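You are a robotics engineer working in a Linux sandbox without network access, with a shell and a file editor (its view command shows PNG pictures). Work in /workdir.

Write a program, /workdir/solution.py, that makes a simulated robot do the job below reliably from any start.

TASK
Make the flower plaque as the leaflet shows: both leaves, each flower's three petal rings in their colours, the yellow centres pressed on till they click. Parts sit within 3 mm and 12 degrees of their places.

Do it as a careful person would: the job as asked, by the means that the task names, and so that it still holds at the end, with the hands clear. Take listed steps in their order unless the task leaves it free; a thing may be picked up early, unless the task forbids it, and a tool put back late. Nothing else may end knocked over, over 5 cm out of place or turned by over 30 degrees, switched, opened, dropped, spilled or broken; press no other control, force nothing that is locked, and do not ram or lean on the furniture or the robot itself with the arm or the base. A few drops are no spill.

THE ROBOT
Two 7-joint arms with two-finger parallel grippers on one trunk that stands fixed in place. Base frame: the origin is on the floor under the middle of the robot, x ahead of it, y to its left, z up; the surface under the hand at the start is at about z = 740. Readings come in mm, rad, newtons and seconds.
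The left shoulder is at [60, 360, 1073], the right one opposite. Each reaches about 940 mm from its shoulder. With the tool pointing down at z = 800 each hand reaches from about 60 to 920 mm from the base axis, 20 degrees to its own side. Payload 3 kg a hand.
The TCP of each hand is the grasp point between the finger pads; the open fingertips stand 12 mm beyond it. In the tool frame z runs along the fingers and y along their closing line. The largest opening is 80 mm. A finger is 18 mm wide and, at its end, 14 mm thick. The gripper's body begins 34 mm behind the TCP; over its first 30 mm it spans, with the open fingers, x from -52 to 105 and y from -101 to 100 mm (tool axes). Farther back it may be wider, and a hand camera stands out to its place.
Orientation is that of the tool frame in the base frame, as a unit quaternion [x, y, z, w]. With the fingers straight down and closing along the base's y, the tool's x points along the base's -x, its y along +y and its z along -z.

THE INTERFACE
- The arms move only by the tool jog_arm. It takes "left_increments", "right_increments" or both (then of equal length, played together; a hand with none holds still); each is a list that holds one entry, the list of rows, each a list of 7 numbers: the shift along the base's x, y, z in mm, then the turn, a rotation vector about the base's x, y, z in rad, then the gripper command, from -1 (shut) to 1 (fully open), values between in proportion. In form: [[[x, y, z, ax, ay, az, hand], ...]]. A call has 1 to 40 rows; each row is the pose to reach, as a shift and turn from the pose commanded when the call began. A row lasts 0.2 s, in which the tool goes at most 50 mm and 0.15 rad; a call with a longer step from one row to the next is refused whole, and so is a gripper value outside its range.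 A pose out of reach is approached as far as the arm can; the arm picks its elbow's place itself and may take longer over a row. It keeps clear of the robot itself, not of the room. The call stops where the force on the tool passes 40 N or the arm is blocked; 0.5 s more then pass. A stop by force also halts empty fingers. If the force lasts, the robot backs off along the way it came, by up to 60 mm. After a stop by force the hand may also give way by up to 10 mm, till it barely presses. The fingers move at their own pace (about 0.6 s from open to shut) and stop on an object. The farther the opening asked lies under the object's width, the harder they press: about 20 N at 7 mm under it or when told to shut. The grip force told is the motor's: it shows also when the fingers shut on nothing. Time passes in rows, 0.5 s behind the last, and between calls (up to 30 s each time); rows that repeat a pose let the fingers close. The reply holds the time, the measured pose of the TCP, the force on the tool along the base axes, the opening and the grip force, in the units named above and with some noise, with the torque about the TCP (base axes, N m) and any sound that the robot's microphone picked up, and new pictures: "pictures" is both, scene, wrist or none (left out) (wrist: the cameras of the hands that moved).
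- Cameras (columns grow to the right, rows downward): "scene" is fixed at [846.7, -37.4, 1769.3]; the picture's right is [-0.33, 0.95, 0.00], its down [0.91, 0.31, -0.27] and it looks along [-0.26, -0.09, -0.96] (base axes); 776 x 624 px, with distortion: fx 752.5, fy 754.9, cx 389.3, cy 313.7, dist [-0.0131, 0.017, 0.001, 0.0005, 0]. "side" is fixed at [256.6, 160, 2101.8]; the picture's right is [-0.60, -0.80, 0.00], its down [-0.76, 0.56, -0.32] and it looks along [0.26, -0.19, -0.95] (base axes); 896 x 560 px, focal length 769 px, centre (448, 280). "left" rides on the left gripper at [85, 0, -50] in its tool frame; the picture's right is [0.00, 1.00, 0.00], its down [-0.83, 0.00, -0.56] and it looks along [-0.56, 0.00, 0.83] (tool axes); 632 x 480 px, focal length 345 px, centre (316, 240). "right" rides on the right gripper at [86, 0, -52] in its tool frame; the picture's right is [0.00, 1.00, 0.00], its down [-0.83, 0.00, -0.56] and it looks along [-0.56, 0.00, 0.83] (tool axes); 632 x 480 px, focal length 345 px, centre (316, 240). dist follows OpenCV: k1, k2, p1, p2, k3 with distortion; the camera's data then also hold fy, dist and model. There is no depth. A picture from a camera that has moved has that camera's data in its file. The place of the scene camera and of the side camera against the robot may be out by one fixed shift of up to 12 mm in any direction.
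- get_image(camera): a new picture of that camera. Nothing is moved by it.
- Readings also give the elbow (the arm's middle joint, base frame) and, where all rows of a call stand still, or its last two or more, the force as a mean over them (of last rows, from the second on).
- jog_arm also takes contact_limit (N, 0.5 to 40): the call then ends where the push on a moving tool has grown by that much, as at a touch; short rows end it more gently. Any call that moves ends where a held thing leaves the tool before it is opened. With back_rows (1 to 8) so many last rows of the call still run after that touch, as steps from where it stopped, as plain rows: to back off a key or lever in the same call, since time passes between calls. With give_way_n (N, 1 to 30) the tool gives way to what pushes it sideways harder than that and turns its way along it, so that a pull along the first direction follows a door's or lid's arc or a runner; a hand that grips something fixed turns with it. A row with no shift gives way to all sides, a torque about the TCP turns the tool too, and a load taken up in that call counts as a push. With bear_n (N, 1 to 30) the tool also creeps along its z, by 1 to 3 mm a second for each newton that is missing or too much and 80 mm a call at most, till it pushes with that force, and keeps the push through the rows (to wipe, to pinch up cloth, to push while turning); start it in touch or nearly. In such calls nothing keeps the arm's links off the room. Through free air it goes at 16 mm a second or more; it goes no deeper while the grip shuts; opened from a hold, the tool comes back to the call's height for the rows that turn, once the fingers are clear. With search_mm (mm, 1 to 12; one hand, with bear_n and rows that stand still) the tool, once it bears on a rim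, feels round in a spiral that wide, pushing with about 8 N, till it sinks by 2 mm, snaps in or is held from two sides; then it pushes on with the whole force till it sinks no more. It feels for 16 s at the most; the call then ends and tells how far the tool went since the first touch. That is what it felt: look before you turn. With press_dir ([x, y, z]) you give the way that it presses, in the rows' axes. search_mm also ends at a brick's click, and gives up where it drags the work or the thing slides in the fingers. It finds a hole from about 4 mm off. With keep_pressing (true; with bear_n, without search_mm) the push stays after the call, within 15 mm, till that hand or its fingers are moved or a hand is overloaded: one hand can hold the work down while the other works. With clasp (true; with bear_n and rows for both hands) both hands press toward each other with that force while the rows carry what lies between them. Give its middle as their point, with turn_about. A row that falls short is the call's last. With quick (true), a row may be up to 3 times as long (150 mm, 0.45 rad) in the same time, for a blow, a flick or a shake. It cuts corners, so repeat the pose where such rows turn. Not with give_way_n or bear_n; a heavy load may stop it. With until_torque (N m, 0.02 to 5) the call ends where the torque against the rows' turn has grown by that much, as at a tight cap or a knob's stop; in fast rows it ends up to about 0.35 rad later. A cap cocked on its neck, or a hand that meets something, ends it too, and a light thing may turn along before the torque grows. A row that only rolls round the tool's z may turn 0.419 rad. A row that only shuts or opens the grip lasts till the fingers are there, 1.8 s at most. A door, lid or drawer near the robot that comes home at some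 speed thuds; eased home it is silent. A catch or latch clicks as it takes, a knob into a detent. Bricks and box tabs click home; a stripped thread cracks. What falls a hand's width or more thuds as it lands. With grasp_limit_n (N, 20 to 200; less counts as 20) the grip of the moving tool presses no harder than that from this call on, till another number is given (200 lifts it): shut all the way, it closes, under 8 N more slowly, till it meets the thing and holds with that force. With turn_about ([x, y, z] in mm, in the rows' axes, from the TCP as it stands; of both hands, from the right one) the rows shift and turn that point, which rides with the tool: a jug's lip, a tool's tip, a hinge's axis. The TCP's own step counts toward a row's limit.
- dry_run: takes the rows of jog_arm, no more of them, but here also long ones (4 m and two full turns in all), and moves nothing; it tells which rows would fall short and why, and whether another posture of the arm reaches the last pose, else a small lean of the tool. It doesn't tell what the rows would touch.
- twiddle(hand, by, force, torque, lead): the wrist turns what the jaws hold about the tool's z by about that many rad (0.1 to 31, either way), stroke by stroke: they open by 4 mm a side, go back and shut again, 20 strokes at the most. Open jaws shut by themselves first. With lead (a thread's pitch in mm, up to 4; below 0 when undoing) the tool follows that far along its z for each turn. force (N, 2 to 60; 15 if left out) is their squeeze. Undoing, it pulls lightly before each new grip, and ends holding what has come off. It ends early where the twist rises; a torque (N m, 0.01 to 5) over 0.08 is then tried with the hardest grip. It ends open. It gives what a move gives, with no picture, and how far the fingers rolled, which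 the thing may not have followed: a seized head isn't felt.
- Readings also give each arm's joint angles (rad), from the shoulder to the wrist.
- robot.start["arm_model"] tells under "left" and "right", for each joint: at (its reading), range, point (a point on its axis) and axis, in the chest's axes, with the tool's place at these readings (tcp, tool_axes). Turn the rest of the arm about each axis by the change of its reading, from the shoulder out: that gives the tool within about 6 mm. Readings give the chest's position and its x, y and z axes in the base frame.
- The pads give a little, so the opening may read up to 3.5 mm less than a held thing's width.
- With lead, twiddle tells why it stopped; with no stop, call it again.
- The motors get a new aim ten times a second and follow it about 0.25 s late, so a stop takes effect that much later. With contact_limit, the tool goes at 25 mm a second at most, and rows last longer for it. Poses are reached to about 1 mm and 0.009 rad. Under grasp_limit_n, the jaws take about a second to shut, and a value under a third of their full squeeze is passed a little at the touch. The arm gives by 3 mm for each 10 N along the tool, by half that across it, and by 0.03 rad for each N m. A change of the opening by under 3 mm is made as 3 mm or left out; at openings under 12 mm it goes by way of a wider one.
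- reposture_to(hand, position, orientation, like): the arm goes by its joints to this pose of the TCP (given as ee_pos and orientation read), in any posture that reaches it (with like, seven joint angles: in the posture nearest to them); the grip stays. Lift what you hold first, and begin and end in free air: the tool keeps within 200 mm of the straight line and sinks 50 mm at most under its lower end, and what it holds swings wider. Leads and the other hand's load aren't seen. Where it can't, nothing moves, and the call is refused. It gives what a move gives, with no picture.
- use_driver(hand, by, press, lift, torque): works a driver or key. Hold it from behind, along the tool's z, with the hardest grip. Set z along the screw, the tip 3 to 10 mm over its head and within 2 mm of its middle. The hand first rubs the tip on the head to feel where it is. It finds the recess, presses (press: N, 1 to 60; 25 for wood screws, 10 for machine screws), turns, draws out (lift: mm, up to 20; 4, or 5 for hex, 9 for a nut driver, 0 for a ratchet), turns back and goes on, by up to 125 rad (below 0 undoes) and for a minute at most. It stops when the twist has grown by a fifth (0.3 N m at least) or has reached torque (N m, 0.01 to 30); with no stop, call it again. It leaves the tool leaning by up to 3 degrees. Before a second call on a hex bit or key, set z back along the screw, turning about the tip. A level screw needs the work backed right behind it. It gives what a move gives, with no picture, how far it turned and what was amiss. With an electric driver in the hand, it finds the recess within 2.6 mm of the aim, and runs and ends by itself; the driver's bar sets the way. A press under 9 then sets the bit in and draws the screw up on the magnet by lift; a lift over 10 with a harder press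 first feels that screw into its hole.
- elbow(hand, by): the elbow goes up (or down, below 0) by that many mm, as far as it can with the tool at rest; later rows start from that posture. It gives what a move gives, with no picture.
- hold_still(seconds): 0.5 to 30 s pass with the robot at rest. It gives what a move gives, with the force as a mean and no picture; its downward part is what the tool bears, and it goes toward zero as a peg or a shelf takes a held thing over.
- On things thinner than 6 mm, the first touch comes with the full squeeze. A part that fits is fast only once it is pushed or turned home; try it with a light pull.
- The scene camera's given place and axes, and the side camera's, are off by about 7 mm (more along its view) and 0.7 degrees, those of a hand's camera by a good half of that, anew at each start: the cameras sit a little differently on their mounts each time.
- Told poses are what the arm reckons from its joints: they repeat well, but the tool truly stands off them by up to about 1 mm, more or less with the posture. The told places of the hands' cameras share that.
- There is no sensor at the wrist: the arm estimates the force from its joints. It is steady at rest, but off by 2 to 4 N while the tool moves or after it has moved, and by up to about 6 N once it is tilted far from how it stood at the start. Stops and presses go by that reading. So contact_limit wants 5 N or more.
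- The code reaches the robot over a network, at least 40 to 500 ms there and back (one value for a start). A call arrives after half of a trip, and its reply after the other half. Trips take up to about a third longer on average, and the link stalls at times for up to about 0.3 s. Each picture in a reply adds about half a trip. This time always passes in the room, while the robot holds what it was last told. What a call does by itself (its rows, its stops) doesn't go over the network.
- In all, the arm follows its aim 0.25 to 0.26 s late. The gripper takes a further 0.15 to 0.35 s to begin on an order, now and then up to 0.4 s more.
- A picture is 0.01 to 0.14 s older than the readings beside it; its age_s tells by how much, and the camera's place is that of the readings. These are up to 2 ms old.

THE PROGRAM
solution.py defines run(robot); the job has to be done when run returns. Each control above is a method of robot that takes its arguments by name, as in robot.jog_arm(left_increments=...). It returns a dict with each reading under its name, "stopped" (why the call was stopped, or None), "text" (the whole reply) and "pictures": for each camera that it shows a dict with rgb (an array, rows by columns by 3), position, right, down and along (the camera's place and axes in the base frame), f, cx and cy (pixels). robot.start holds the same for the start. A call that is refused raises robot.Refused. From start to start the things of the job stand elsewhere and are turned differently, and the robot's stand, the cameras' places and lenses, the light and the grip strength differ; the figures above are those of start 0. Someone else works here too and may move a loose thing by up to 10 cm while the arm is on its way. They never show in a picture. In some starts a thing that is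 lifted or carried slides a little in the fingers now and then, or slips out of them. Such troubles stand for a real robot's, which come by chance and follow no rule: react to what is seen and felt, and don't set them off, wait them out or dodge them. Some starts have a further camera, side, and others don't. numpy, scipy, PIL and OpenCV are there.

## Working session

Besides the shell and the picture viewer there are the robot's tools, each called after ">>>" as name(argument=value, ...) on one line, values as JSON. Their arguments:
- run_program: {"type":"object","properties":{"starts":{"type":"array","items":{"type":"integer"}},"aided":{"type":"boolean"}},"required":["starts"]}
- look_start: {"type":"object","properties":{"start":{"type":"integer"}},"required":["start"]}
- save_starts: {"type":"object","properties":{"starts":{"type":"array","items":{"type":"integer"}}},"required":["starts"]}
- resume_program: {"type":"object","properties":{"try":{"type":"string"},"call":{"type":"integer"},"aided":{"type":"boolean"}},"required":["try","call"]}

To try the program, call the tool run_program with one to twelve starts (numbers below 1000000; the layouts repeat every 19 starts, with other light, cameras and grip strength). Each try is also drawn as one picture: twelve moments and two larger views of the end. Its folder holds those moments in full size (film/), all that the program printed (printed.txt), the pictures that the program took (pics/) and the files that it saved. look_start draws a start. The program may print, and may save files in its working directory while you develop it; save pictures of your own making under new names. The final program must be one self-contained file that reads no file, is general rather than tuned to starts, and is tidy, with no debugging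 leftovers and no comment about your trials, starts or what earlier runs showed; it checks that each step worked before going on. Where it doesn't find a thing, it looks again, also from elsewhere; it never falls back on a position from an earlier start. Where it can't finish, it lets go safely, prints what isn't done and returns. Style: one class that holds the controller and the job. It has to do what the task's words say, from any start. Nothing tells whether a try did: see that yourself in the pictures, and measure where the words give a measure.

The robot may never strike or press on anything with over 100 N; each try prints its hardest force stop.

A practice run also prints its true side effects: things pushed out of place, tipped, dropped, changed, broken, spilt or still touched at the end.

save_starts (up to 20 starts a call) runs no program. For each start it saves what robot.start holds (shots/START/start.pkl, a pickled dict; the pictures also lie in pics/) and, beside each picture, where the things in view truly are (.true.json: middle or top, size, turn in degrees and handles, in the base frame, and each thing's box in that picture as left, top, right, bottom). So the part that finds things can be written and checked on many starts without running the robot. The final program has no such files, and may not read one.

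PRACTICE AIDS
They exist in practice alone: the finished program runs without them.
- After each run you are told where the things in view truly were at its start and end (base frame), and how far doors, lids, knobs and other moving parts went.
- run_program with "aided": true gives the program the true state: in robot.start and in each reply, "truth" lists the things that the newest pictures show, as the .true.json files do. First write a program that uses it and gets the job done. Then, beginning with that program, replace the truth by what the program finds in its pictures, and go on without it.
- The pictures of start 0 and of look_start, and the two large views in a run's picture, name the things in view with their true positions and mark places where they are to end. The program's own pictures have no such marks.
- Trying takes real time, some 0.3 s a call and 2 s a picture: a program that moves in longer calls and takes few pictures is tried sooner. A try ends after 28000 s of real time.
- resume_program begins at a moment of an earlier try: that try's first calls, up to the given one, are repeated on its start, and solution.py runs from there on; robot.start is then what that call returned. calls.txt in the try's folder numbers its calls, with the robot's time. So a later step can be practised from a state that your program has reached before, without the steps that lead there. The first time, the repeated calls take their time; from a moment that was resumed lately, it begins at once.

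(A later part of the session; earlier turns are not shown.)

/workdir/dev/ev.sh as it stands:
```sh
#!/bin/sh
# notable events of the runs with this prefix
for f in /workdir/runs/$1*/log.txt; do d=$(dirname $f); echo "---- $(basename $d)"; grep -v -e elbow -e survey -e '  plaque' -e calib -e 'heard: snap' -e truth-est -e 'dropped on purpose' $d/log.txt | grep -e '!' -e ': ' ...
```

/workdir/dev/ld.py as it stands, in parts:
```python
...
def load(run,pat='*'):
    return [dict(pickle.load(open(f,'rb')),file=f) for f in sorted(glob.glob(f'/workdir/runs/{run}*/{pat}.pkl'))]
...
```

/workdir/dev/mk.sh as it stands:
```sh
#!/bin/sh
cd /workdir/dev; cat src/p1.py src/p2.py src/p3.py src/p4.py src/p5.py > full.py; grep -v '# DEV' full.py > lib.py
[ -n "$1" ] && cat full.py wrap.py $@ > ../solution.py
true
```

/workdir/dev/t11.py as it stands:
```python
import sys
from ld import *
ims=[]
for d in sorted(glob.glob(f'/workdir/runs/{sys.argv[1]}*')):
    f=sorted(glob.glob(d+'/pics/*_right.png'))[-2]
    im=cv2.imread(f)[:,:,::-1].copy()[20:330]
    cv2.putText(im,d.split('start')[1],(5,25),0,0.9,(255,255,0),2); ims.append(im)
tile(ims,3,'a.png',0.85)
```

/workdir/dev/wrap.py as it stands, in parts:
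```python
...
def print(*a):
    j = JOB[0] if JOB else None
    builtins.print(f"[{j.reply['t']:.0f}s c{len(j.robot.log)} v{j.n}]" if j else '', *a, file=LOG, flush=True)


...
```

View /workdir/dev/a.png

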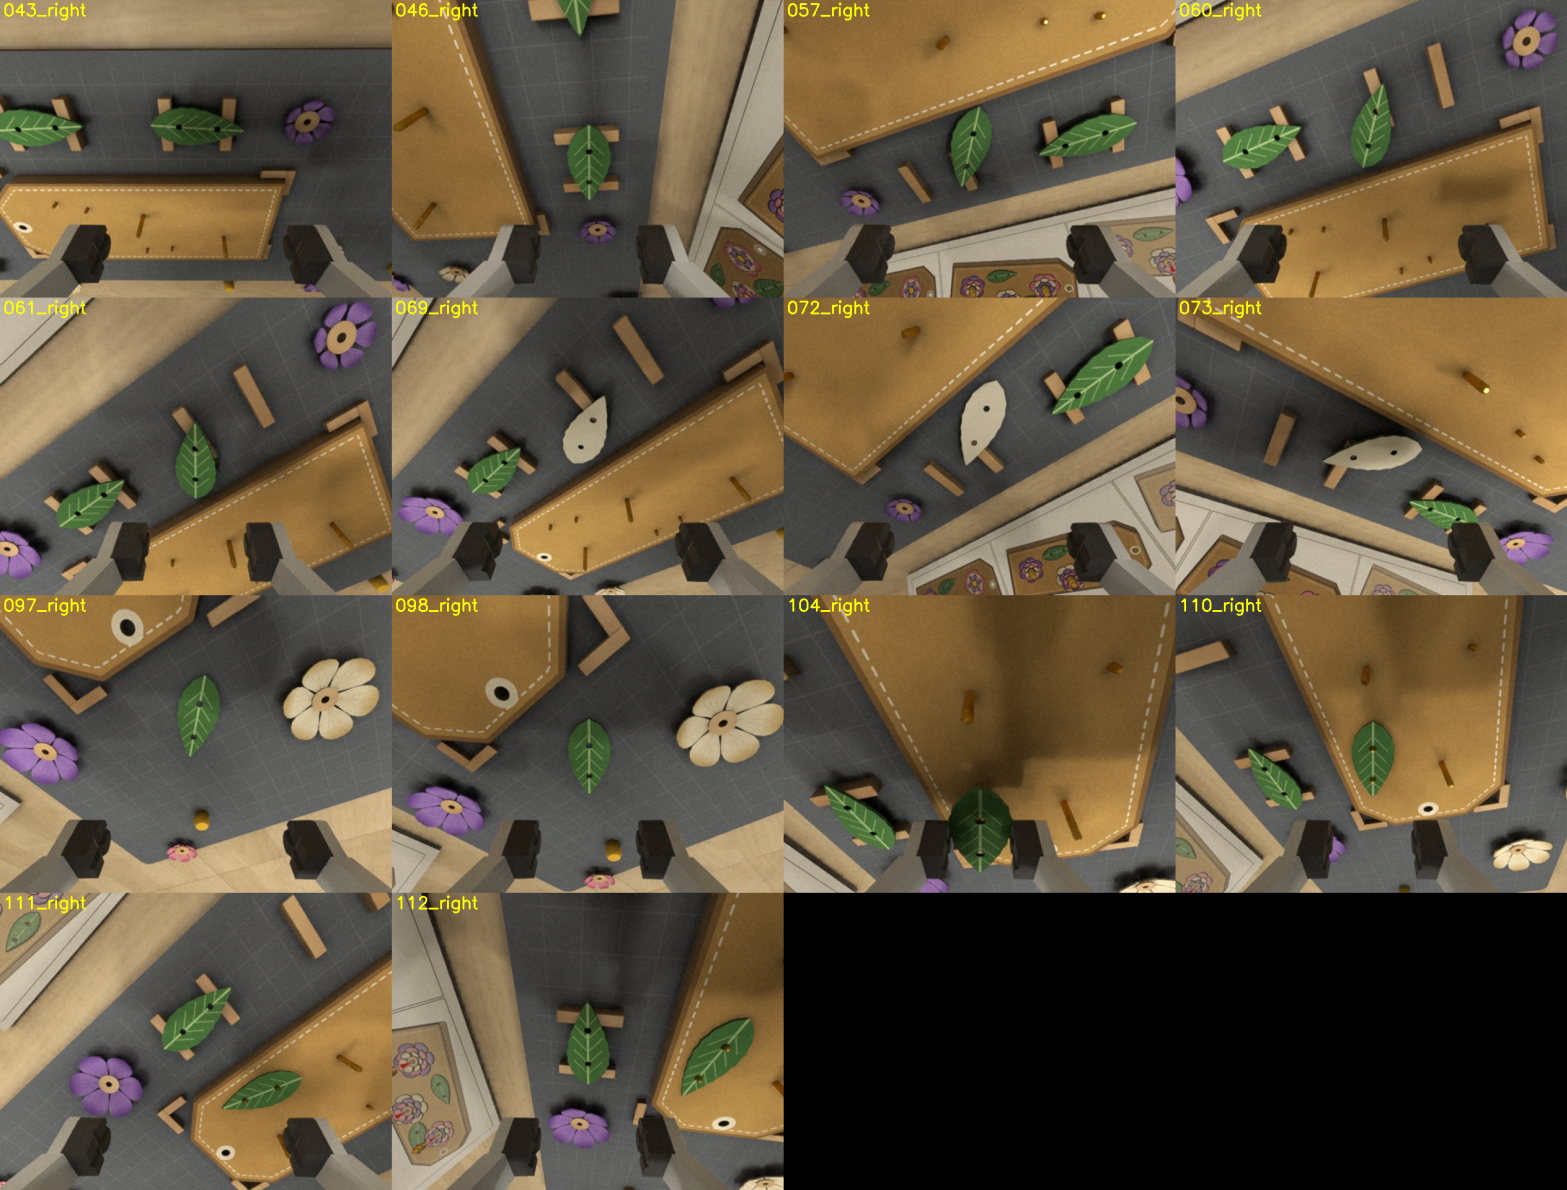

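>>> run_program(starts=[143,144,145,146,147,148,149,150,151,156,175], aided=false)

```text
start 143: the program ran to its end; ended at 671 s after 254 calls; force stops 0; side effects: none; picture: runs/021_start143/film.png
truly, at the start (base frame, mm): die-cut leaf middle [768.0, -75.0, 757.0], turned -87.0 degrees; die-cut leaf middle [768.0, -185.0, 757.0], turned -94.0 degrees; large pink petal ring middle [545.0, -307.0, 754.0], turned -144.0 degrees; large cream petal ring middle [745.0, 143.0, 754.0], turned 51.0 degrees; large purple petal ring middle [799.0, 58.0, 754.0], turned 164.0 degrees; medium cream petal ring middle [574.0, 102.0, 753.0], turned -72.0 degrees; medium purple petal ring middle [558.0, -43.0, 753.0], turned -96.0 degrees; medium pink petal ring middle [705.0, -344.0, 753.0], turned 92.0 degrees; small purple petal ring middle [804.0, -281.0, 752.0], turned -168.0 degrees; small pink petal ring middle [704.0, 56.0, 752.0], turned 15.0 degrees; small cream petal ring middle [591.0, -402.0, 752.0], turned -38.0 degrees; flower centre middle [568.0, -199.0, 755.0], turned -178.0 degrees; flower centre middle [553.0, 157.0, 755.0], turned -175.0 degrees; flower centre middle [522.0, -419.0, 747.0], turned -72.0 degrees; tag-shaped plaque middle [663.0, -130.0, 765.0], turned -90.0 degrees; flower project board middle [675.0, -130.0, 748.0], turned -90.0 degrees
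truly, at the end (base frame, mm): die-cut leaf middle [632.0, -145.0, 761.0], turned 98.0 degrees; die-cut leaf middle [693.0, -77.0, 761.0], turned 75.0 degrees; large pink petal ring middle [649.0, -64.0, 766.0], turned -90.0 degrees; large cream petal ring middle [681.0, -136.0, 766.0], turned 41.0 degrees; large purple petal ring middle [649.0, -209.0, 766.0], turned 172.0 degrees; medium cream petal ring middle [649.0, -64.0, 770.0], turned -61.0 degrees; medium purple petal ring middle [681.0, -136.0, 770.0], turned -109.0 degrees; medium pink petal ring middle [649.0, -210.0, 770.0], turned 82.0 degrees; small purple petal ring middle [650.0, -64.0, 774.0], turned -150.0 degrees; small pink petal ring middle [682.0, -136.0, 774.0], turned 39.0 degrees; small cream petal ring middle [649.0, -210.0, 774.0], turned -8.0 degrees; flower centre middle [681.0, -136.0, 783.0], turned -168.0 degrees; flower centre middle [649.0, -210.0, 783.0], turned 146.0 degrees; flower centre middle [650.0, -64.0, 783.0], turned -53.0 degrees
the large purple ring: it is not between the fingers
The plaque is made.

start 144: the program ran to its end; ended at 697 s after 262 calls; force stops 0; side effects: none; picture: runs/021_start144/film.png
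truly, at the start (base frame, mm): die-cut leaf middle [768.0, -125.0, 757.0], turned -87.0 degrees; die-cut leaf middle [768.0, -235.0, 757.0], turned -94.0 degrees; large pink petal ring middle [541.0, -287.0, 754.0], turned -76.0 degrees; large cream petal ring middle [709.0, 136.0, 754.0], turned -172.0 degrees; large purple petal ring middle [775.0, 16.0, 754.0], turned -29.0 degrees; medium cream petal ring middle [569.0, 131.0, 753.0], turned -42.0 degrees; medium purple petal ring middle [823.0, -464.0, 749.0], turned -170.0 degrees; medium pink petal ring middle [546.0, -368.0, 753.0], turned -133.0 degrees; small purple petal ring middle [760.0, -365.0, 752.0], turned -72.0 degrees; small pink petal ring middle [558.0, -142.0, 752.0], turned 172.0 degrees; small cream petal ring middle [631.0, -372.0, 752.0], turned 95.0 degrees; flower centre middle [584.0, 72.0, 755.0], turned 141.0 degrees; flower centre middle [523.0, -198.0, 747.0], turned -136.0 degrees; flower centre middle [744.0, -431.0, 755.0], turned 79.0 degrees; tag-shaped plaque middle [663.0, -180.0, 765.0], turned -90.0 degrees; flower project board middle [675.0, -180.0, 748.0], turned -90.0 degrees
truly, at the end (base frame, mm): die-cut leaf middle [632.0, -194.0, 761.0], turned 97.0 degrees; die-cut leaf middle [696.0, -126.0, 761.0], turned 75.0 degrees; large pink petal ring middle [651.0, -113.0, 766.0], turned -30.0 degrees; large cream petal ring middle [683.0, -185.0, 766.0], turned 160.0 degrees; large purple petal ring middle [651.0, -259.0, 766.0], turned -68.0 degrees; medium cream petal ring middle [652.0, -113.0, 770.0], turned -60.0 degrees; medium purple petal ring middle [683.0, -185.0, 770.0], turned -110.0 degrees; medium pink petal ring middle [650.0, -259.0, 770.0],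 turned -98.0 degrees; small purple petal ring middle [651.0, -113.0, 774.0], turned -30.0 degrees; small pink petal ring middle [683.0, -186.0, 774.0], turned 161.0 degrees; small cream petal ring middle [650.0, -259.0, 774.0], turned 112.0 degrees; flower centre middle [683.0, -185.0, 783.0], turned 134.0 degrees; flower centre middle [651.0, -113.0, 783.0], turned -136.0 degrees; flower centre middle [650.0, -259.0, 783.0], turned 100.0 degrees
the large cream ring: the right arm was stopped on its way: stopped in row 6 (right hand): the held thing left the tool; the commanded pose is now the measured one
the medium cream ring: the right arm was stopped on its way: stopped in row 11 (right hand): the held thing left the tool; the commanded pose is now the measured one
centre 2: it is no longer where it was
The plaque is made.

start 145: the program ran to its end; ended at 639 s after 231 calls; force stops 0; side effects: none; picture: runs/021_start145/film.png
truly, at the start (base frame, mm): die-cut leaf middle [818.0, -175.0, 757.0], turned -87.0 degrees; die-cut leaf middle [818.0, -285.0, 757.0], turned -94.0 degrees; large pink petal ring middle [634.0, -542.0, 754.0], turned -140.0 degrees; large cream petal ring middle [658.0, 50.0, 754.0], turned -100.0 degrees; large purple petal ring middle [826.0, -96.0, 754.0], turned 21.0 degrees; medium cream petal ring middle [738.0, 4.0, 753.0], turned 108.0 degrees; medium purple petal ring middle [575.0, -185.0, 747.0], turned 99.0 degrees; medium pink petal ring middle [749.0, -557.0, 750.0], turned -158.0 degrees; small purple petal ring middle [810.0, -361.0, 752.0], turned 132.0 degrees; small pink petal ring middle [821.0, 21.0, 752.0], turned -64.0 degrees; small cream petal ring middle [698.0, -438.0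, 752.0], turned -89.0 degrees; flower centre middle [629.0, -127.0, 755.0], turned -131.0 degrees; flower centre middle [571.0, -448.0, 747.0], turned 76.0 degrees; flower centre middle [785.0, -478.0, 755.0], turned -171.0 degrees; tag-shaped plaque middle [713.0, -230.0, 765.0], turned -90.0 degrees; flower project board middle [725.0, -230.0, 748.0], turned -90.0 degrees
truly, at the end (base frame, mm): die-cut leaf middle [681.0, -246.0, 761.0], turned 98.0 degrees; die-cut leaf middle [744.0, -176.0, 761.0], turned 75.0 degrees; large pink petal ring middle [700.0, -164.0, 766.0], turned -90.0 degrees; large cream petal ring middle [732.0, -236.0, 766.0], turned -139.0 degrees; large purple petal ring middle [699.0, -310.0, 766.0], turned -8.0 degrees; medium cream petal ring middle [700.0, -164.0, 770.0], turned 60.0 degrees; medium purple petal ring middle [732.0, -236.0, 770.0], turned 131.0 degrees; medium pink petal ring middle [699.0, -310.0, 770.0], turned -158.0 degrees; small purple petal ring middle [700.0, -165.0, 774.0], turned 150.0 degrees; small pink petal ring middle [731.0, -237.0, 774.0], turned -80.0 degrees; small cream petal ring middle [699.0, -311.0, 774.0], turned -68.0 degrees; flower centre middle [731.0, -236.0, 783.0], turned -140.0 degrees; flower centre middle [700.0, -164.0, 783.0], turned 116.0 degrees; flower centre middle [699.0, -310.0, 783.0], turned -149.0 degrees
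The plaque is made.

start 146: the program ran to its end; ended at 669 s after 269 calls; force stops 0; side effects: none; picture: runs/021_start146/film.png
truly, at the start (base frame, mm): die-cut leaf middle [768.0, -75.0, 757.0], turned -87.0 degrees; die-cut leaf middle [768.0, -185.0, 757.0], turned -94.0 degrees; large pink petal ring middle [529.0, -299.0, 751.0], turned 138.0 degrees; large cream petal ring middle [749.0, 161.0, 754.0], turned 7.0 degrees; large purple petal ring middle [802.0, 79.0, 754.0], turned -71.0 degrees; medium cream petal ring middle [560.0, 149.0, 753.0], turned 56.0 degrees; medium purple petal ring middle [670.0, -315.0, 753.0], turned -64.0 degrees; medium pink petal ring middle [677.0, -399.0, 753.0], turned -133.0 degrees; small purple petal ring middle [813.0, -334.0, 752.0], turned -151.0 degrees; small pink petal ring middle [628.0, 142.0, 752.0], turned -95.0 degrees; small cream petal ring middle [603.0, -462.0, 746.0], turned -22.0 degrees; flower centre middle [525.0, -14.0, 747.0], turned -170.0 degrees; flower centre middle [559.0, -224.0, 755.0], turned 39.0 degrees; flower centre middle [788.0, -417.0, 755.0], turned -38.0 degrees; tag-shaped plaque middle [663.0, -130.0, 765.0], turned -90.0 degrees; flower project board middle [675.0, -130.0, 748.0], turned -90.0 degrees
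truly, at the end (base frame, mm): die-cut leaf middle [632.0, -144.0, 761.0], turned 97.0 degrees; die-cut leaf middle [695.0, -76.0, 761.0], turned 74.0 degrees; large pink petal ring middle [652.0, -63.0, 766.0], turned 149.0 degrees; large cream petal ring middle [683.0, -136.0, 766.0], turned -20.0 degrees; large purple petal ring middle [651.0, -209.0, 766.0], turned -69.0 degrees; medium cream petal ring middle [652.0, -63.0, 770.0], turned 59.0 degrees; medium purple petal ring middle [683.0, -136.0, 770.0], turned -50.0 degrees; medium pink petal ring middle [650.0, -209.0, 770.0], turned -99.0 degrees; small purple petal ring middle [652.0, -63.0, 774.0], turned -91.0 degrees; small pink petal ring middle [683.0, -135.0, 774.0], turned -80.0 degrees; small cream petal ring middle [651.0, -209.0, 774.0], turned -9.0 degrees; flower centre middle [683.0, -135.0, 783.0], turned 160.0 degrees; flower centre middle [652.0, -63.0, 783.0], turned 58.0 degrees; flower centre middle [650.0, -209.0, 783.0], turned -17.0 degrees
the small pink ring: it is not between the fingers
The plaque is made.

start 147: the program ran to its end; ended at 642 s after 237 calls; force stops 0; side effects: none; picture: runs/021_start147/film.png
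truly, at the start (base frame, mm): die-cut leaf middle [718.0, -75.0, 757.0], turned -87.0 degrees; die-cut leaf middle [718.0, -185.0, 757.0], turned -94.0 degrees; large pink petal ring middle [742.0, -383.0, 754.0], turned -165.0 degrees; large cream petal ring middle [555.0, 145.0, 754.0], turned 35.0 degrees; large purple petal ring middle [733.0, 37.0, 754.0], turned -24.0 degrees; medium cream petal ring middle [769.0, 142.0, 751.0], turned -54.0 degrees; medium purple petal ring middle [563.0, -392.0, 753.0], turned -24.0 degrees; medium pink petal ring middle [484.0, -460.0, 747.0], turned 157.0 degrees; small purple petal ring middle [716.0, -296.0, 752.0], turned -99.0 degrees; small pink petal ring middle [646.0, 83.0, 752.0], turned -144.0 degrees; small cream petal ring middle [678.0, -462.0, 745.0], turned -124.0 degrees; flower centre middle [514.0, -260.0, 755.0], turned -114.0 degrees; flower centre middle [517.0, -105.0, 755.0], turned 22.0 degrees; flower centre middle [507.0, 20.0, 755.0], turned -37.0 degrees; tag-shaped plaque middle [613.0, -130.0, 765.0], turned -90.0 degrees; flower project board middle [625.0, -130.0, 748.0], turned -90.0 degrees
truly, at the end (base frame, mm): die-cut leaf middle [581.0, -145.0, 761.0], turned 98.0 degrees; die-cut leaf middle [644.0, -76.0, 761.0], turned 75.0 degrees; large pink petal ring middle [600.0, -64.0, 766.0], turned -150.0 degrees; large cream petal ring middle [631.0, -136.0, 766.0], turned 41.0 degrees; large purple petal ring middle [599.0, -210.0, 766.0], turned -8.0 degrees; medium cream petal ring middle [600.0, -64.0, 770.0], turned -60.0 degrees; medium purple petal ring middle [631.0, -135.0, 770.0], turned 11.0 degrees; medium pink petal ring middle [599.0, -209.0, 770.0], turned 142.0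 degrees; small purple petal ring middle [600.0, -64.0, 774.0], turned -91.0 degrees; small pink petal ring middle [631.0, -136.0, 774.0], turned -139.0 degrees; small cream petal ring middle [599.0, -210.0, 774.0], turned -128.0 degrees; flower centre middle [599.0, -64.0, 783.0], turned -95.0 degrees; flower centre middle [631.0, -136.0, 783.0], turned 13.0 degrees; flower centre middle [599.0, -210.0, 783.0], turned -56.0 degrees
The plaque is made.

start 148: the program ran to its end; ended at 547 s after 224 calls; force stops 0; side effects: none; picture: runs/021_start148/film.png
truly, at the start (base frame, mm): die-cut leaf middle [718.0, -75.0, 757.0], turned -87.0 degrees; die-cut leaf middle [718.0, -185.0, 757.0], turned -94.0 degrees; large pink petal ring middle [506.0, -189.0, 754.0], turned -53.0 degrees; large cream petal ring middle [616.0, 82.0, 754.0], turned 136.0 degrees; large purple petal ring middle [710.0, 67.0, 754.0], turned -52.0 degrees; medium cream petal ring middle [504.0, 52.0, 753.0], turned 176.0 degrees; medium purple petal ring middle [719.0, -359.0, 753.0], turned -19.0 degrees; medium pink petal ring middle [640.0, -313.0, 753.0], turned 108.0 degrees; small purple petal ring middle [770.0, -18.0, 749.0], turned 178.0 degrees; small pink petal ring middle [524.0, 117.0, 752.0], turned 16.0 degrees; small cream petal ring middle [583.0, -383.0, 752.0], turned 61.0 degrees; flower centre middle [596.0, 161.0, 755.0], turned -9.0 degrees; flower centre middle [506.0, -296.0, 755.0], turned -150.0 degrees; flower centre middle [532.0, -16.0, 755.0], turned -46.0 degrees; tag-shaped plaque middle [613.0, -130.0, 765.0], turned -90.0 degrees; flower project board middle [625.0, -130.0, 748.0], turned -90.0 degrees
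truly, at the end (base frame, mm): die-cut leaf middle [582.0, -145.0, 761.0], turned 99.0 degrees; die-cut leaf middle [645.0, -76.0, 761.0], turned 75.0 degrees; large pink petal ring middle [600.0, -64.0, 766.0], turned -30.0 degrees; large cream petal ring middle [631.0, -135.0, 766.0], turned 161.0 degrees; large purple petal ring middle [600.0, -209.0, 766.0], turned -68.0 degrees; medium cream petal ring middle [600.0, -64.0, 770.0], turned -180.0 degrees; medium purple petal ring middle [632.0, -136.0, 770.0], turned 11.0 degrees; medium pink petal ring middle [600.0, -210.0, 770.0], turned 142.0 degrees; small purple petal ring middle [600.0, -64.0, 774.0], turned -150.0 degrees; small pink petal ring middle [632.0, -135.0, 774.0], turned -19.0 degrees; small cream petal ring middle [600.0, -210.0, 774.0], turned 112.0 degrees; flower centre middle [600.0, -210.0, 783.0], turned -27.0 degrees; flower centre middle [600.0, -64.0, 783.0], turned -130.0 degrees; flower centre middle [632.0, -136.0, 783.0], turned -56.0 degrees
The plaque is made.

start 149: the program ran to its end; ended at 609 s after 238 calls; force stops 0; side effects: none; picture: runs/021_start149/film.png
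truly, at the start (base frame, mm): die-cut leaf middle [818.0, -175.0, 757.0], turned -87.0 degrees; die-cut leaf middle [818.0, -285.0, 757.0], turned -94.0 degrees; large pink petal ring middle [674.0, -557.0, 750.0], turned 161.0 degrees; large cream petal ring middle [660.0, 51.0, 754.0], turned 43.0 degrees; large purple petal ring middle [821.0, -66.0, 754.0], turned 109.0 degrees; medium cream petal ring middle [869.0, 37.0, 751.0], turned 60.0 degrees; medium purple petal ring middle [784.0, -555.0, 750.0], turned 2.0 degrees; medium pink petal ring middle [857.0, -494.0, 753.0], turned 167.0 degrees; small purple petal ring middle [846.0, -372.0, 752.0], turned 105.0 degrees; small pink petal ring middle [750.0, -54.0, 752.0], turned -10.0 degrees; small cream petal ring middle [603.0, -541.0, 752.0], turned -90.0 degrees; flower centre middle [623.0, -87.0, 755.0], turned 67.0 degrees; flower centre middle [587.0, -225.0, 755.0], turned -180.0 degrees; flower centre middle [598.0, -494.0, 755.0], turned -56.0 degrees; tag-shaped plaque middle [713.0, -230.0, 765.0], turned -90.0 degrees; flower project board middle [725.0, -230.0, 748.0], turned -90.0 degrees
truly, at the end (base frame, mm): die-cut leaf middle [682.0, -244.0, 761.0], turned 99.0 degrees; die-cut leaf middle [744.0, -175.0, 761.0], turned 75.0 degrees; large pink petal ring middle [700.0, -163.0, 766.0], turned 150.0 degrees; large cream petal ring middle [732.0, -236.0, 766.0], turned 41.0 degrees; large purple petal ring middle [700.0, -309.0, 766.0], turned 52.0 degrees; medium cream petal ring middle [700.0, -163.0, 770.0], turned 60.0 degrees; medium purple petal ring middle [732.0, -235.0, 770.0], turned 11.0 degrees; medium pink petal ring middle [700.0, -310.0, 770.0], turned -158.0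 degrees; small purple petal ring middle [699.0, -163.0, 774.0], turned 150.0 degrees; small pink petal ring middle [731.0, -235.0, 774.0], turned -19.0 degrees; small cream petal ring middle [700.0, -309.0, 774.0], turned -68.0 degrees; flower centre middle [700.0, -309.0, 783.0], turned 48.0 degrees; flower centre middle [700.0, -163.0, 783.0], turned -180.0 degrees; flower centre middle [732.0, -235.0, 783.0], turned -44.0 degrees
The plaque is made.

start 150: the program ran to its end; ended at 664 s after 251 calls; force stops 0; side effects: none; picture: runs/021_start150/film.png
truly, at the start (base frame, mm): die-cut leaf middle [718.0, -75.0, 757.0], turned -87.0 degrees; die-cut leaf middle [718.0, -185.0, 757.0], turned -94.0 degrees; large pink petal ring middle [525.0, -431.0, 754.0], turned -3.0 degrees; large cream petal ring middle [582.0, 200.0, 748.0], turned 160.0 degrees; large purple petal ring middle [731.0, 77.0, 754.0], turned -39.0 degrees; medium cream petal ring middle [616.0, 44.0, 753.0], turned -101.0 degrees; medium purple petal ring middle [620.0, -315.0, 753.0], turned -64.0 degrees; medium pink petal ring middle [719.0, -433.0, 753.0], turned 109.0 degrees; small purple petal ring middle [751.0, -262.0, 752.0], turned -4.0 degrees; small pink petal ring middle [674.0, 198.0, 748.0], turned -25.0 degrees; small cream petal ring middle [771.0, -371.0, 749.0], turned -71.0 degrees; flower centre middle [548.0, -371.0, 755.0], turned 37.0 degrees; flower centre middle [478.0, -125.0, 747.0], turned -162.0 degrees; flower centre middle [510.0, -10.0, 755.0], turned -85.0 degrees; tag-shaped plaque middle [613.0, -130.0, 765.0], turned -90.0 degrees; flower project board middle [625.0, -130.0, 748.0], turned -90.0 degrees
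truly, at the end (base frame, mm): die-cut leaf middle [582.0, -145.0, 761.0], turned 99.0 degrees; die-cut leaf middle [644.0, -75.0, 761.0], turned 75.0 degrees; large pink petal ring middle [600.0, -63.0, 766.0], turned 30.0 degrees; large cream petal ring middle [632.0, -136.0, 766.0], turned 161.0 degrees; large purple petal ring middle [600.0, -210.0, 766.0], turned -69.0 degrees; medium cream petal ring middle [600.0, -63.0, 770.0], turned -120.0 degrees; medium purple petal ring middle [632.0, -136.0, 770.0], turned -49.0 degrees; medium pink petal ring middle [600.0, -210.0, 770.0], turned 141.0 degrees; small purple petal ring middle [600.0, -63.0, 774.0], turned 30.0 degrees; small pink petal ring middle [631.0, -135.0, 774.0], turned -79.0 degrees; small cream petal ring middle [599.0, -210.0, 774.0], turned -8.0 degrees; flower centre middle [631.0, -136.0, 783.0], turned 48.0 degrees; flower centre middle [600.0, -64.0, 783.0], turned -162.0 degrees; flower centre middle [599.0, -210.0, 783.0], turned -104.0 degrees
The plaque is made.

start 151: the program ran to its end; ended at 629 s after 241 calls; force stops 0; side effects: none; picture: runs/021_start151/film.png
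truly, at the start (base frame, mm): die-cut leaf middle [818.0, -125.0, 757.0], turned -87.0 degrees; die-cut leaf middle [818.0, -235.0, 757.0], turned -94.0 degrees; large pink petal ring middle [582.0, -273.0, 753.0], turned 172.0 degrees; large cream petal ring middle [626.0, 112.0, 754.0], turned -162.0 degrees; large purple petal ring middle [839.0, -16.0, 754.0], turned 120.0 degrees; medium cream petal ring middle [713.0, 12.0, 753.0], turned 128.0 degrees; medium purple petal ring middle [660.0, -493.0, 753.0], turned -116.0 degrees; medium pink petal ring middle [775.0, -510.0, 747.0], turned 121.0 degrees; small purple petal ring middle [785.0, -362.0, 752.0], turned -153.0 degrees; small pink petal ring middle [579.0, -75.0, 748.0], turned 90.0 degrees; small cream petal ring middle [654.0, -431.0, 752.0], turned 177.0 degrees; flower centre middle [631.0, -326.0, 755.0], turned 153.0 degrees; flower centre middle [606.0, 15.0, 755.0], turned -174.0 degrees; flower centre middle [572.0, -390.0, 747.0], turned -22.0 degrees; tag-shaped plaque middle [713.0, -180.0, 765.0], turned -90.0 degrees; flower project board middle [725.0, -180.0, 748.0], turned -90.0 degrees
truly, at the end (base frame, mm): die-cut leaf middle [682.0, -193.0, 761.0], turned 98.0 degrees; die-cut leaf middle [745.0, -124.0, 761.0], turned 75.0 degrees; large pink petal ring middle [701.0, -112.0, 766.0], turned -150.0 degrees; large cream petal ring middle [732.0, -184.0, 766.0], turned 160.0 degrees; large purple petal ring middle [700.0, -257.0, 766.0], turned 111.0 degrees; medium cream petal ring middle [701.0, -111.0, 770.0], turned 120.0 degrees; medium purple petal ring middle [732.0, -184.0, 770.0], turned -49.0 degrees; medium pink petal ring middle [700.0, -257.0, 770.0],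 turned 142.0 degrees; small purple petal ring middle [701.0, -112.0, 774.0], turned -150.0 degrees; small pink petal ring middle [733.0, -183.0, 774.0], turned 101.0 degrees; small cream petal ring middle [700.0, -257.0, 774.0], turned -128.0 degrees; flower centre middle [732.0, -183.0, 783.0], turned 164.0 degrees; flower centre middle [700.0, -257.0, 783.0], turned 167.0 degrees; flower centre middle [701.0, -111.0, 783.0], turned -2.0 degrees
the medium pink ring: the right arm was stopped on its way: stopped in row 14 (right hand): the held thing left the tool; the commanded pose is now the measured one
The plaque is made.

start 156: the program ran to its end; ended at 764 s after 282 calls; force stops 0; side effects: none; picture: runs/021_start156/film.png
truly, at the start (base frame, mm): die-cut leaf middle [818.0, -75.0, 757.0], turned -87.0 degrees; die-cut leaf middle [818.0, -185.0, 757.0], turned -94.0 degrees; large pink petal ring middle [844.0, -416.0, 754.0], turned 116.0 degrees; large cream petal ring middle [633.0, 75.0, 754.0], turned -88.0 degrees; large purple petal ring middle [822.0, 13.0, 754.0], turned -136.0 degrees; medium cream petal ring middle [590.0, -15.0, 753.0], turned 93.0 degrees; medium purple petal ring middle [573.0, -348.0, 747.0], turned -92.0 degrees; medium pink petal ring middle [684.0, -463.0, 746.0], turned -18.0 degrees; small purple petal ring middle [820.0, -260.0, 752.0], turned -117.0 degrees; small pink petal ring middle [805.0, 177.0, 752.0], turned -48.0 degrees; small cream petal ring middle [663.0, -325.0, 752.0], turned 29.0 degrees; flower centre middle [759.0, 139.0, 755.0], turned -169.0 degrees; flower centre middle [623.0, -421.0, 755.0], turned -104.0 degrees; flower centre middle [572.0, -227.0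, 747.0], turned -99.0 degrees; tag-shaped plaque middle [713.0, -130.0, 765.0], turned -90.0 degrees; flower project board middle [725.0, -130.0, 748.0], turned -90.0 degrees
truly, at the end (base frame, mm): die-cut leaf middle [682.0, -145.0, 761.0], turned 98.0 degrees; die-cut leaf middle [745.0, -77.0, 761.0], turned 75.0 degrees; large pink petal ring middle [701.0, -64.0, 766.0], turned 150.0 degrees; large cream petal ring middle [732.0, -136.0, 766.0], turned -80.0 degrees; large purple petal ring middle [700.0, -210.0, 766.0], turned -129.0 degrees; medium cream petal ring middle [701.0, -65.0, 770.0], turned 60.0 degrees; medium purple petal ring middle [732.0, -136.0, 770.0], turned -50.0 degrees; medium pink petal ring middle [700.0, -210.0, 770.0], turned -39.0 degrees; small purple petal ring middle [701.0, -64.0, 774.0], turned -91.0 degrees; small pink petal ring middle [732.0, -137.0, 774.0], turned -80.0 degrees; small cream petal ring middle [700.0, -210.0, 774.0], turned 52.0 degrees; flower centre middle [700.0, -210.0, 783.0], turned 163.0 degrees; flower centre middle [732.0, -136.0, 783.0], turned -73.0 degrees; flower centre middle [701.0, -64.0, 783.0], turned -80.0 degrees
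the large pink ring: the right arm was stopped on its way: stopped in row 19 (right hand): the held thing left the tool; the commanded pose is now the measured one
the medium cream ring: the right arm was stopped on its way: stopped in row 3 (right hand): the held thing left the tool; the commanded pose is now the measured one
The plaque is made.

start 175: the program ran to its end; ended at 637 s after 258 calls; force stops 0; side effects: none; picture: runs/021_start175/film.png
truly, at the start (base frame, mm): die-cut leaf middle [818.0, -75.0, 757.0], turned -87.0 degrees; die-cut leaf middle [818.0, -185.0, 757.0], turned -94.0 degrees; large pink petal ring middle [844.0, -416.0, 754.0], turned 116.0 degrees; large cream petal ring middle [633.0, 75.0, 754.0], turned -88.0 degrees; large purple petal ring middle [822.0, 13.0, 754.0], turned -136.0 degrees; medium cream petal ring middle [590.0, -15.0, 753.0], turned 93.0 degrees; medium purple petal ring middle [574.0, -348.0, 747.0], turned -92.0 degrees; medium pink petal ring middle [684.0, -463.0, 746.0], turned -18.0 degrees; small purple petal ring middle [820.0, -260.0, 752.0], turned -117.0 degrees; small pink petal ring middle [805.0, 177.0, 752.0], turned -48.0 degrees; small cream petal ring middle [663.0, -325.0, 752.0], turned 29.0 degrees; flower centre middle [759.0, 139.0, 755.0], turned -169.0 degrees; flower centre middle [623.0, -421.0, 755.0], turned -104.0 degrees; flower centre middle [572.0, -227.0, 747.0], turned -99.0 degrees; tag-shaped plaque middle [713.0, -130.0, 765.0], turned -90.0 degrees; flower project board middle [725.0, -130.0, 748.0], turned -90.0 degrees
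truly, at the end (base frame, mm): die-cut leaf middle [682.0, -145.0, 761.0], turned 98.0 degrees; die-cut leaf middle [745.0, -75.0, 761.0], turned 75.0 degrees; large pink petal ring middle [700.0, -63.0, 766.0], turned 150.0 degrees; large cream petal ring middle [732.0, -136.0, 766.0], turned -79.0 degrees; large purple petal ring middle [700.0, -210.0, 766.0], turned 172.0 degrees; medium cream petal ring middle [700.0, -64.0, 770.0], turned 120.0 degrees; medium purple petal ring middle [733.0, -135.0, 770.0], turned -49.0 degrees; medium pink petal ring middle [700.0, -210.0, 770.0], turned -38.0 degrees; small purple petal ring middle [700.0, -64.0, 774.0], turned -90.0 degrees; small pink petal ring middle [732.0, -135.0, 774.0], turned -79.0 degrees; small cream petal ring middle [701.0, -209.0, 774.0], turned 52.0 degrees; flower centre middle [700.0, -209.0, 783.0], turned 163.0 degrees; flower centre middle [732.0, -135.0, 783.0], turned -73.0 degrees; flower centre middle [700.0, -63.0, 783.0], turned -80.0 degrees
the small pink ring: the left arm was stopped on its way: stopped in row 12 (left hand): the held thing left the tool; the commanded pose is now the measured one
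The plaque is made.
```

```bash
cd /workdir/dev; python3 t11.py 021_; cp ../solution.py final_020.py; ./mk.sh none.py; cmp lib.py final_020.py && echo same
```

```text
same
```

View /workdir/dev/a.png

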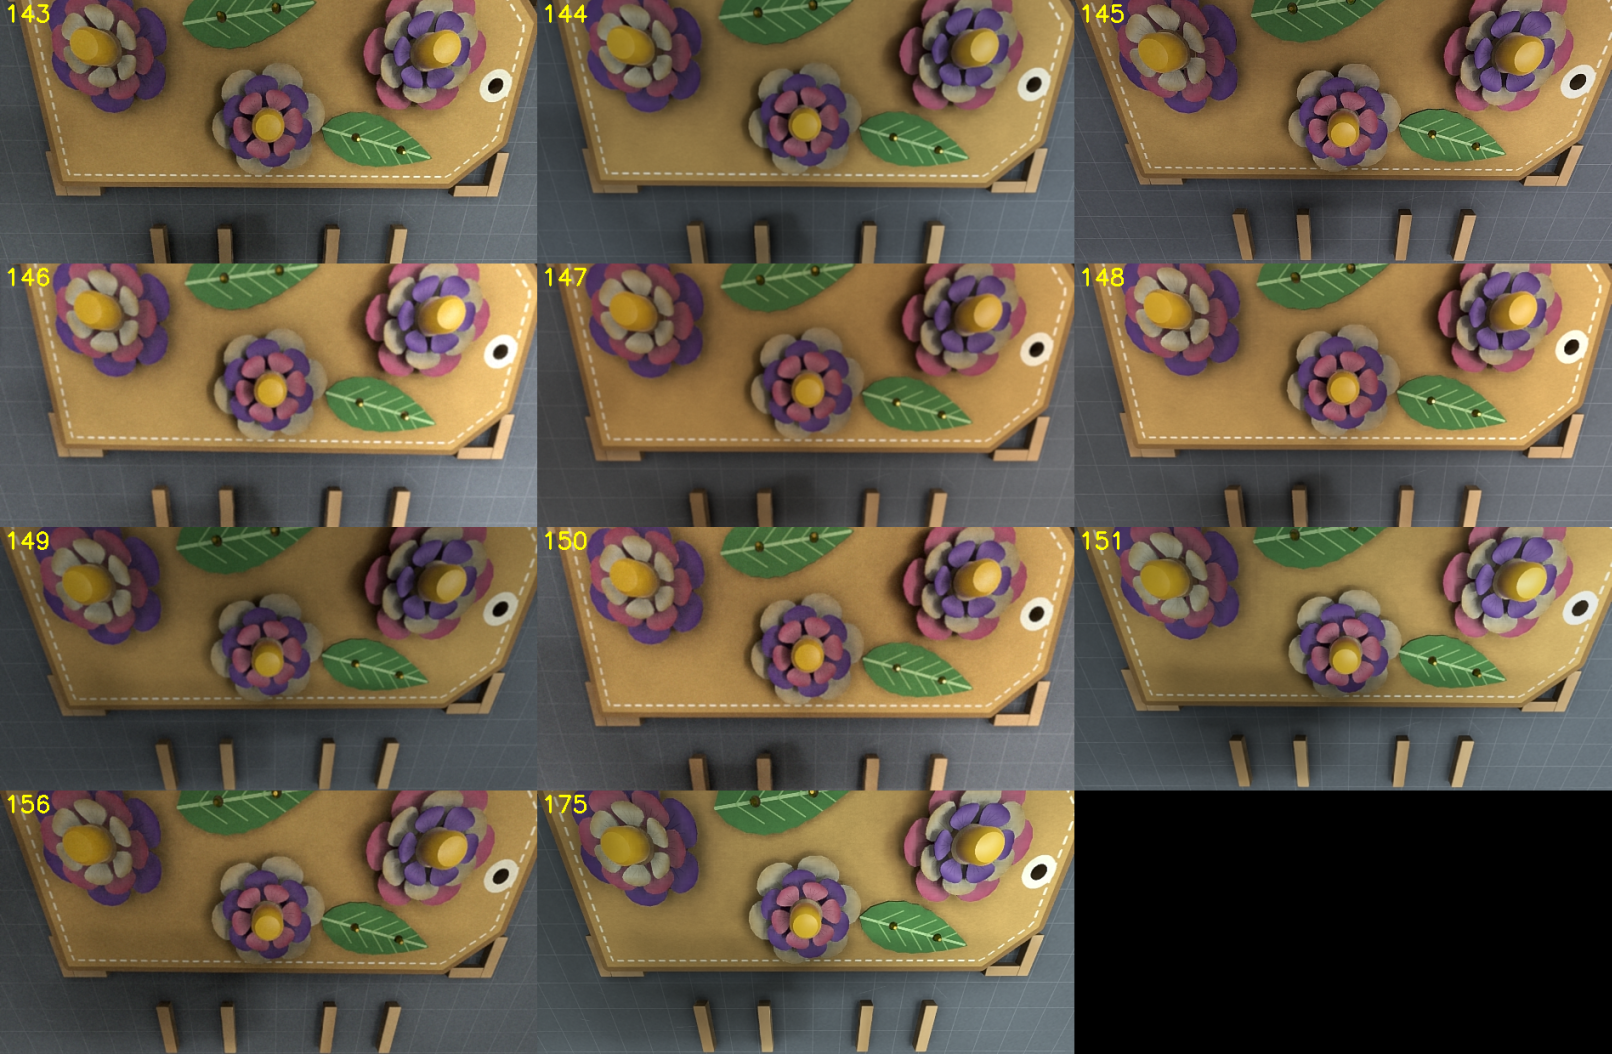

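>>> run_program(starts=[138,141,143,146], aided=true)

```text
start 138: the program ran to its end; ended at 660 s after 263 calls; force stops 0; side effects: none; picture: runs/022_start138/film.png
truly, at the start (base frame, mm): die-cut leaf middle [718.0, -125.0, 757.0], turned -87.0 degrees; die-cut leaf middle [718.0, -235.0, 757.0], turned -94.0 degrees; large pink petal ring middle [678.0, -506.0, 750.0], turned -118.0 degrees; large cream petal ring middle [516.0, 145.0, 752.0], turned -8.0 degrees; large purple petal ring middle [683.0, 26.0, 754.0], turned 129.0 degrees; medium cream petal ring middle [695.0, 138.0, 753.0], turned -126.0 degrees; medium purple petal ring middle [480.0, -174.0, 751.0], turned 146.0 degrees; medium pink petal ring middle [473.0, -508.0, 746.0], turned -61.0 degrees; small purple petal ring middle [755.0, -379.0, 752.0], turned -164.0 degrees; small pink petal ring middle [586.0, -4.0, 752.0], turned 110.0 degrees; small cream petal ring middle [516.0, -429.0, 752.0], turned -18.0 degrees; flower centre middle [502.0, -226.0, 755.0], turned 105.0 degrees; flower centre middle [524.0, 84.0, 755.0], turned 140.0 degrees; flower centre middle [464.0, -136.0, 747.0], turned -147.0 degrees; tag-shaped plaque middle [613.0, -180.0, 765.0], turned -90.0 degrees; flower project board middle [625.0, -180.0, 748.0], turned -90.0 degrees
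truly, at the end (base frame, mm): die-cut leaf middle [581.0, -196.0, 761.0], turned 99.0 degrees; die-cut leaf middle [644.0, -126.0, 761.0], turned 75.0 degrees; large pink petal ring middle [599.0, -115.0, 766.0], turned -90.0 degrees; large cream petal ring middle [631.0, -186.0, 766.0], turned -19.0 degrees; large purple petal ring middle [600.0, -260.0, 766.0], turned 112.0 degrees; medium cream petal ring middle [599.0, -115.0, 770.0], turned -120.0 degrees; medium purple petal ring middle [632.0, -186.0, 770.0], turned -169.0 degrees; medium pink petal ring middle [600.0, -260.0, 770.0], turned 22.0 degrees; small purple petal ring middle [599.0, -114.0, 774.0], turned -150.0 degrees; small pink petal ring middle [631.0, -187.0, 774.0], turned 102.0 degrees; small cream petal ring middle [599.0, -260.0, 774.0], turned -8.0 degrees; flower centre middle [599.0, -114.0, 783.0], turned 125.0 degrees; flower centre middle [599.0, -260.0, 783.0], turned 102.0 degrees; flower centre middle [631.0, -186.0, 783.0], turned 118.0 degrees
steps done 14 real 753 cpu 51

start 141: the program ran to its end; ended at 567 s after 231 calls; force stops 0; side effects: none; picture: runs/022_start141/film.png
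truly, at the start (base frame, mm): die-cut leaf middle [768.0, -125.0, 757.0], turned -87.0 degrees; die-cut leaf middle [768.0, -235.0, 757.0], turned -94.0 degrees; large pink petal ring middle [549.0, -185.0, 754.0], turned 69.0 degrees; large cream petal ring middle [556.0, -85.0, 754.0], turned 25.0 degrees; large purple petal ring middle [786.0, 16.0, 754.0], turned -83.0 degrees; medium cream petal ring middle [521.0, 43.0, 746.0], turned -139.0 degrees; medium purple petal ring middle [745.0, -455.0, 753.0], turned 34.0 degrees; medium pink petal ring middle [548.0, -506.0, 750.0], turned 17.0 degrees; small purple petal ring middle [751.0, -388.0, 752.0], turned -87.0 degrees; small pink petal ring middle [612.0, 128.0, 752.0], turned 114.0 degrees; small cream petal ring middle [609.0, -355.0, 752.0], turned -51.0 degrees; flower centre middle [596.0, 15.0, 755.0], turned 138.0 degrees; flower centre middle [557.0, -275.0, 755.0], turned -123.0 degrees; flower centre middle [764.0, -533.0, 747.0], turned 158.0 degrees; tag-shaped plaque middle [663.0, -180.0, 765.0], turned -90.0 degrees; flower project board middle [675.0, -180.0, 748.0], turned -90.0 degrees
truly, at the end (base frame, mm): die-cut leaf middle [631.0, -195.0, 761.0], turned 98.0 degrees; die-cut leaf middle [695.0, -125.0, 761.0], turned 75.0 degrees; large pink petal ring middle [649.0, -114.0, 766.0], turned 90.0 degrees; large cream petal ring middle [682.0, -185.0, 766.0], turned 41.0 degrees; large purple petal ring middle [650.0, -259.0, 766.0], turned -128.0 degrees; medium cream petal ring middle [650.0, -113.0, 770.0], turned -120.0 degrees; medium purple petal ring middle [682.0, -186.0, 770.0], turned 71.0 degrees; medium pink petal ring middle [650.0, -260.0, 770.0], turned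 22.0 degrees; small purple petal ring middle [650.0, -114.0, 774.0], turned -90.0 degrees; small pink petal ring middle [682.0, -186.0, 774.0], turned 101.0 degrees; small cream petal ring middle [650.0, -260.0, 774.0], turned -68.0 degrees; flower centre middle [682.0, -186.0, 783.0], turned 110.0 degrees; flower centre middle [650.0, -113.0, 783.0], turned -103.0 degrees; flower centre middle [650.0, -259.0, 783.0], turned 180.0 degrees
steps done 14 real 642 cpu 49

start 143: the program ran to its end; ended at 693 s after 269 calls; force stops 0; side effects: none; picture: runs/022_start143/film.png
truly, at the start (base frame, mm): die-cut leaf middle [768.0, -75.0, 757.0], turned -87.0 degrees; die-cut leaf middle [768.0, -185.0, 757.0], turned -94.0 degrees; large pink petal ring middle [545.0, -307.0, 754.0], turned -144.0 degrees; large cream petal ring middle [745.0, 143.0, 754.0], turned 51.0 degrees; large purple petal ring middle [799.0, 58.0, 754.0], turned 164.0 degrees; medium cream petal ring middle [574.0, 102.0, 753.0], turned -72.0 degrees; medium purple petal ring middle [558.0, -43.0, 753.0], turned -96.0 degrees; medium pink petal ring middle [705.0, -344.0, 753.0], turned 92.0 degrees; small purple petal ring middle [804.0, -281.0, 752.0], turned -168.0 degrees; small pink petal ring middle [704.0, 56.0, 752.0], turned 15.0 degrees; small cream petal ring middle [591.0, -402.0, 752.0], turned -38.0 degrees; flower centre middle [568.0, -199.0, 755.0], turned -178.0 degrees; flower centre middle [553.0, 157.0, 755.0], turned -175.0 degrees; flower centre middle [522.0, -419.0, 747.0], turned -72.0 degrees; tag-shaped plaque middle [663.0, -130.0, 765.0], turned -90.0 degrees; flower project board middle [675.0, -130.0, 748.0], turned -90.0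 degrees
truly, at the end (base frame, mm): die-cut leaf middle [632.0, -145.0, 761.0], turned 98.0 degrees; die-cut leaf middle [694.0, -76.0, 761.0], turned 75.0 degrees; large pink petal ring middle [650.0, -65.0, 766.0], turned -91.0 degrees; large cream petal ring middle [682.0, -136.0, 766.0], turned 40.0 degrees; large purple petal ring middle [649.0, -210.0, 766.0], turned 171.0 degrees; medium cream petal ring middle [651.0, -64.0, 770.0], turned -120.0 degrees; medium purple petal ring middle [682.0, -136.0, 770.0], turned -110.0 degrees; medium pink petal ring middle [649.0, -210.0, 770.0], turned 81.0 degrees; small purple petal ring middle [650.0, -64.0, 774.0], turned -150.0 degrees; small pink petal ring middle [682.0, -136.0, 774.0], turned 40.0 degrees; small cream petal ring middle [649.0, -210.0, 774.0], turned -8.0 degrees; flower centre middle [682.0, -136.0, 783.0], turned 172.0 degrees; flower centre middle [649.0, -210.0, 783.0], turned 147.0 degrees; flower centre middle [651.0, -64.0, 783.0], turned -52.0 degrees
steps done 14 real 767 cpu 56

start 146: the program ran to its end; ended at 650 s after 260 calls; force stops 0; side effects: none; picture: runs/022_start146/film.png
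truly, at the start (base frame, mm): die-cut leaf middle [768.0, -75.0, 757.0], turned -87.0 degrees; die-cut leaf middle [768.0, -185.0, 757.0], turned -94.0 degrees; large pink petal ring middle [529.0, -299.0, 751.0], turned 138.0 degrees; large cream petal ring middle [749.0, 161.0, 754.0], turned 7.0 degrees; large purple petal ring middle [802.0, 79.0, 754.0], turned -71.0 degrees; medium cream petal ring middle [560.0, 149.0, 753.0], turned 56.0 degrees; medium purple petal ring middle [670.0, -315.0, 753.0], turned -64.0 degrees; medium pink petal ring middle [677.0, -399.0, 753.0], turned -133.0 degrees; small purple petal ring middle [813.0, -334.0, 752.0], turned -151.0 degrees; small pink petal ring middle [628.0, 142.0, 752.0], turned -95.0 degrees; small cream petal ring middle [603.0, -462.0, 746.0], turned -22.0 degrees; flower centre middle [525.0, -14.0, 747.0], turned -170.0 degrees; flower centre middle [559.0, -224.0, 755.0], turned 39.0 degrees; flower centre middle [788.0, -417.0, 755.0], turned -38.0 degrees; tag-shaped plaque middle [663.0, -130.0, 765.0], turned -90.0 degrees; flower project board middle [675.0, -130.0, 748.0], turned -90.0 degrees
truly, at the end (base frame, mm): die-cut leaf middle [632.0, -145.0, 761.0], turned 99.0 degrees; die-cut leaf middle [694.0, -75.0, 761.0], turned 75.0 degrees; large pink petal ring middle [650.0, -63.0, 766.0], turned 149.0 degrees; large cream petal ring middle [681.0, -135.0, 766.0], turned -19.0 degrees; large purple petal ring middle [649.0, -209.0, 766.0], turned -68.0 degrees; medium cream petal ring middle [650.0, -64.0, 770.0], turned 59.0 degrees; medium purple petal ring middle [682.0, -136.0, 770.0], turned -49.0 degrees; medium pink petal ring middle [649.0, -209.0, 770.0], turned -98.0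 degrees; small purple petal ring middle [650.0, -63.0, 774.0], turned -90.0 degrees; small pink petal ring middle [682.0, -135.0, 774.0], turned -139.0 degrees; small cream petal ring middle [649.0, -209.0, 774.0], turned -8.0 degrees; flower centre middle [682.0, -135.0, 783.0], turned 160.0 degrees; flower centre middle [650.0, -63.0, 783.0], turned 59.0 degrees; flower centre middle [649.0, -209.0, 783.0], turned -16.0 degrees
steps done 14 real 751 cpu 49
```

```bash
cd /workdir/dev; cp final_020.py ../solution.py; ./ev.sh 022_ 40 | grep -v 'set down'; python3 - <<'EOF'
import pickle,glob,numpy as np
for f in sorted(glob.glob('/workdir/runs/022_*/calls.pkl')):
    L=pickle.load(open(f,'rb'))
    for k,(n,kw,r) in enumerate(L):
        if r['stopped'] and 'left the tool' in r['stopped']:
            h='left' if 'left hand' in r['stopped'] else 'right'
            print(f[-18:-10],k,[(round(x[2][h+'_opening'],1),round(x[2][h+'_gripper_force'],1),round(x[2][h+'_ee_pos'][2])) for x in L[k-3:k+1]], r['stopped'][:20])
EOF
```

```text
---- 022_start138
[323s c116 v50] ! row 11: the held thing left the tool [] [536.5, -358.6, 794.1] [0.0, 0.2, 0.7] 31.8
[326s c116 v50] the medium purple ring: the right arm was stopped on its way: stopped in row 11: the held thing left the tool
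[656s c262 v97] The plaque is made.
---- 022_start141
[238s c88 v39] ! row 7: the held thing left the tool [] [741.2, -71.3, 809.6] [0.1, 0.2, -0.8] 43.0
[240s c88 v39] the large purple ring: the right arm was stopped on its way: stopped in row 7: the held thing left the tool
[562s c229 v87] The plaque is made.
---- 022_start143
[133s c35 v24] leaf 1: it sits askew in the fingers
[557s c213 v79] centre 1: it is no longer where it was
[688s c268 v96] The plaque is made.
---- 022_start146
[243s c86 v37] the large cream ring: it is not between the fingers
[646s c259 v94] The plaque is made.
start138 115 [(56.7, 0.0, 762), (42.3, 31.5, 762), (42.3, 32.3, 788), (31.8, 0.0, 794)] stopped in row 11 (r
start141 87 [(68.0, 0.1, 764), (51.2, 17.2, 765), (51.1, 17.5, 790), (43.0, 0.0, 810)] stopped in row 7 (ri
```

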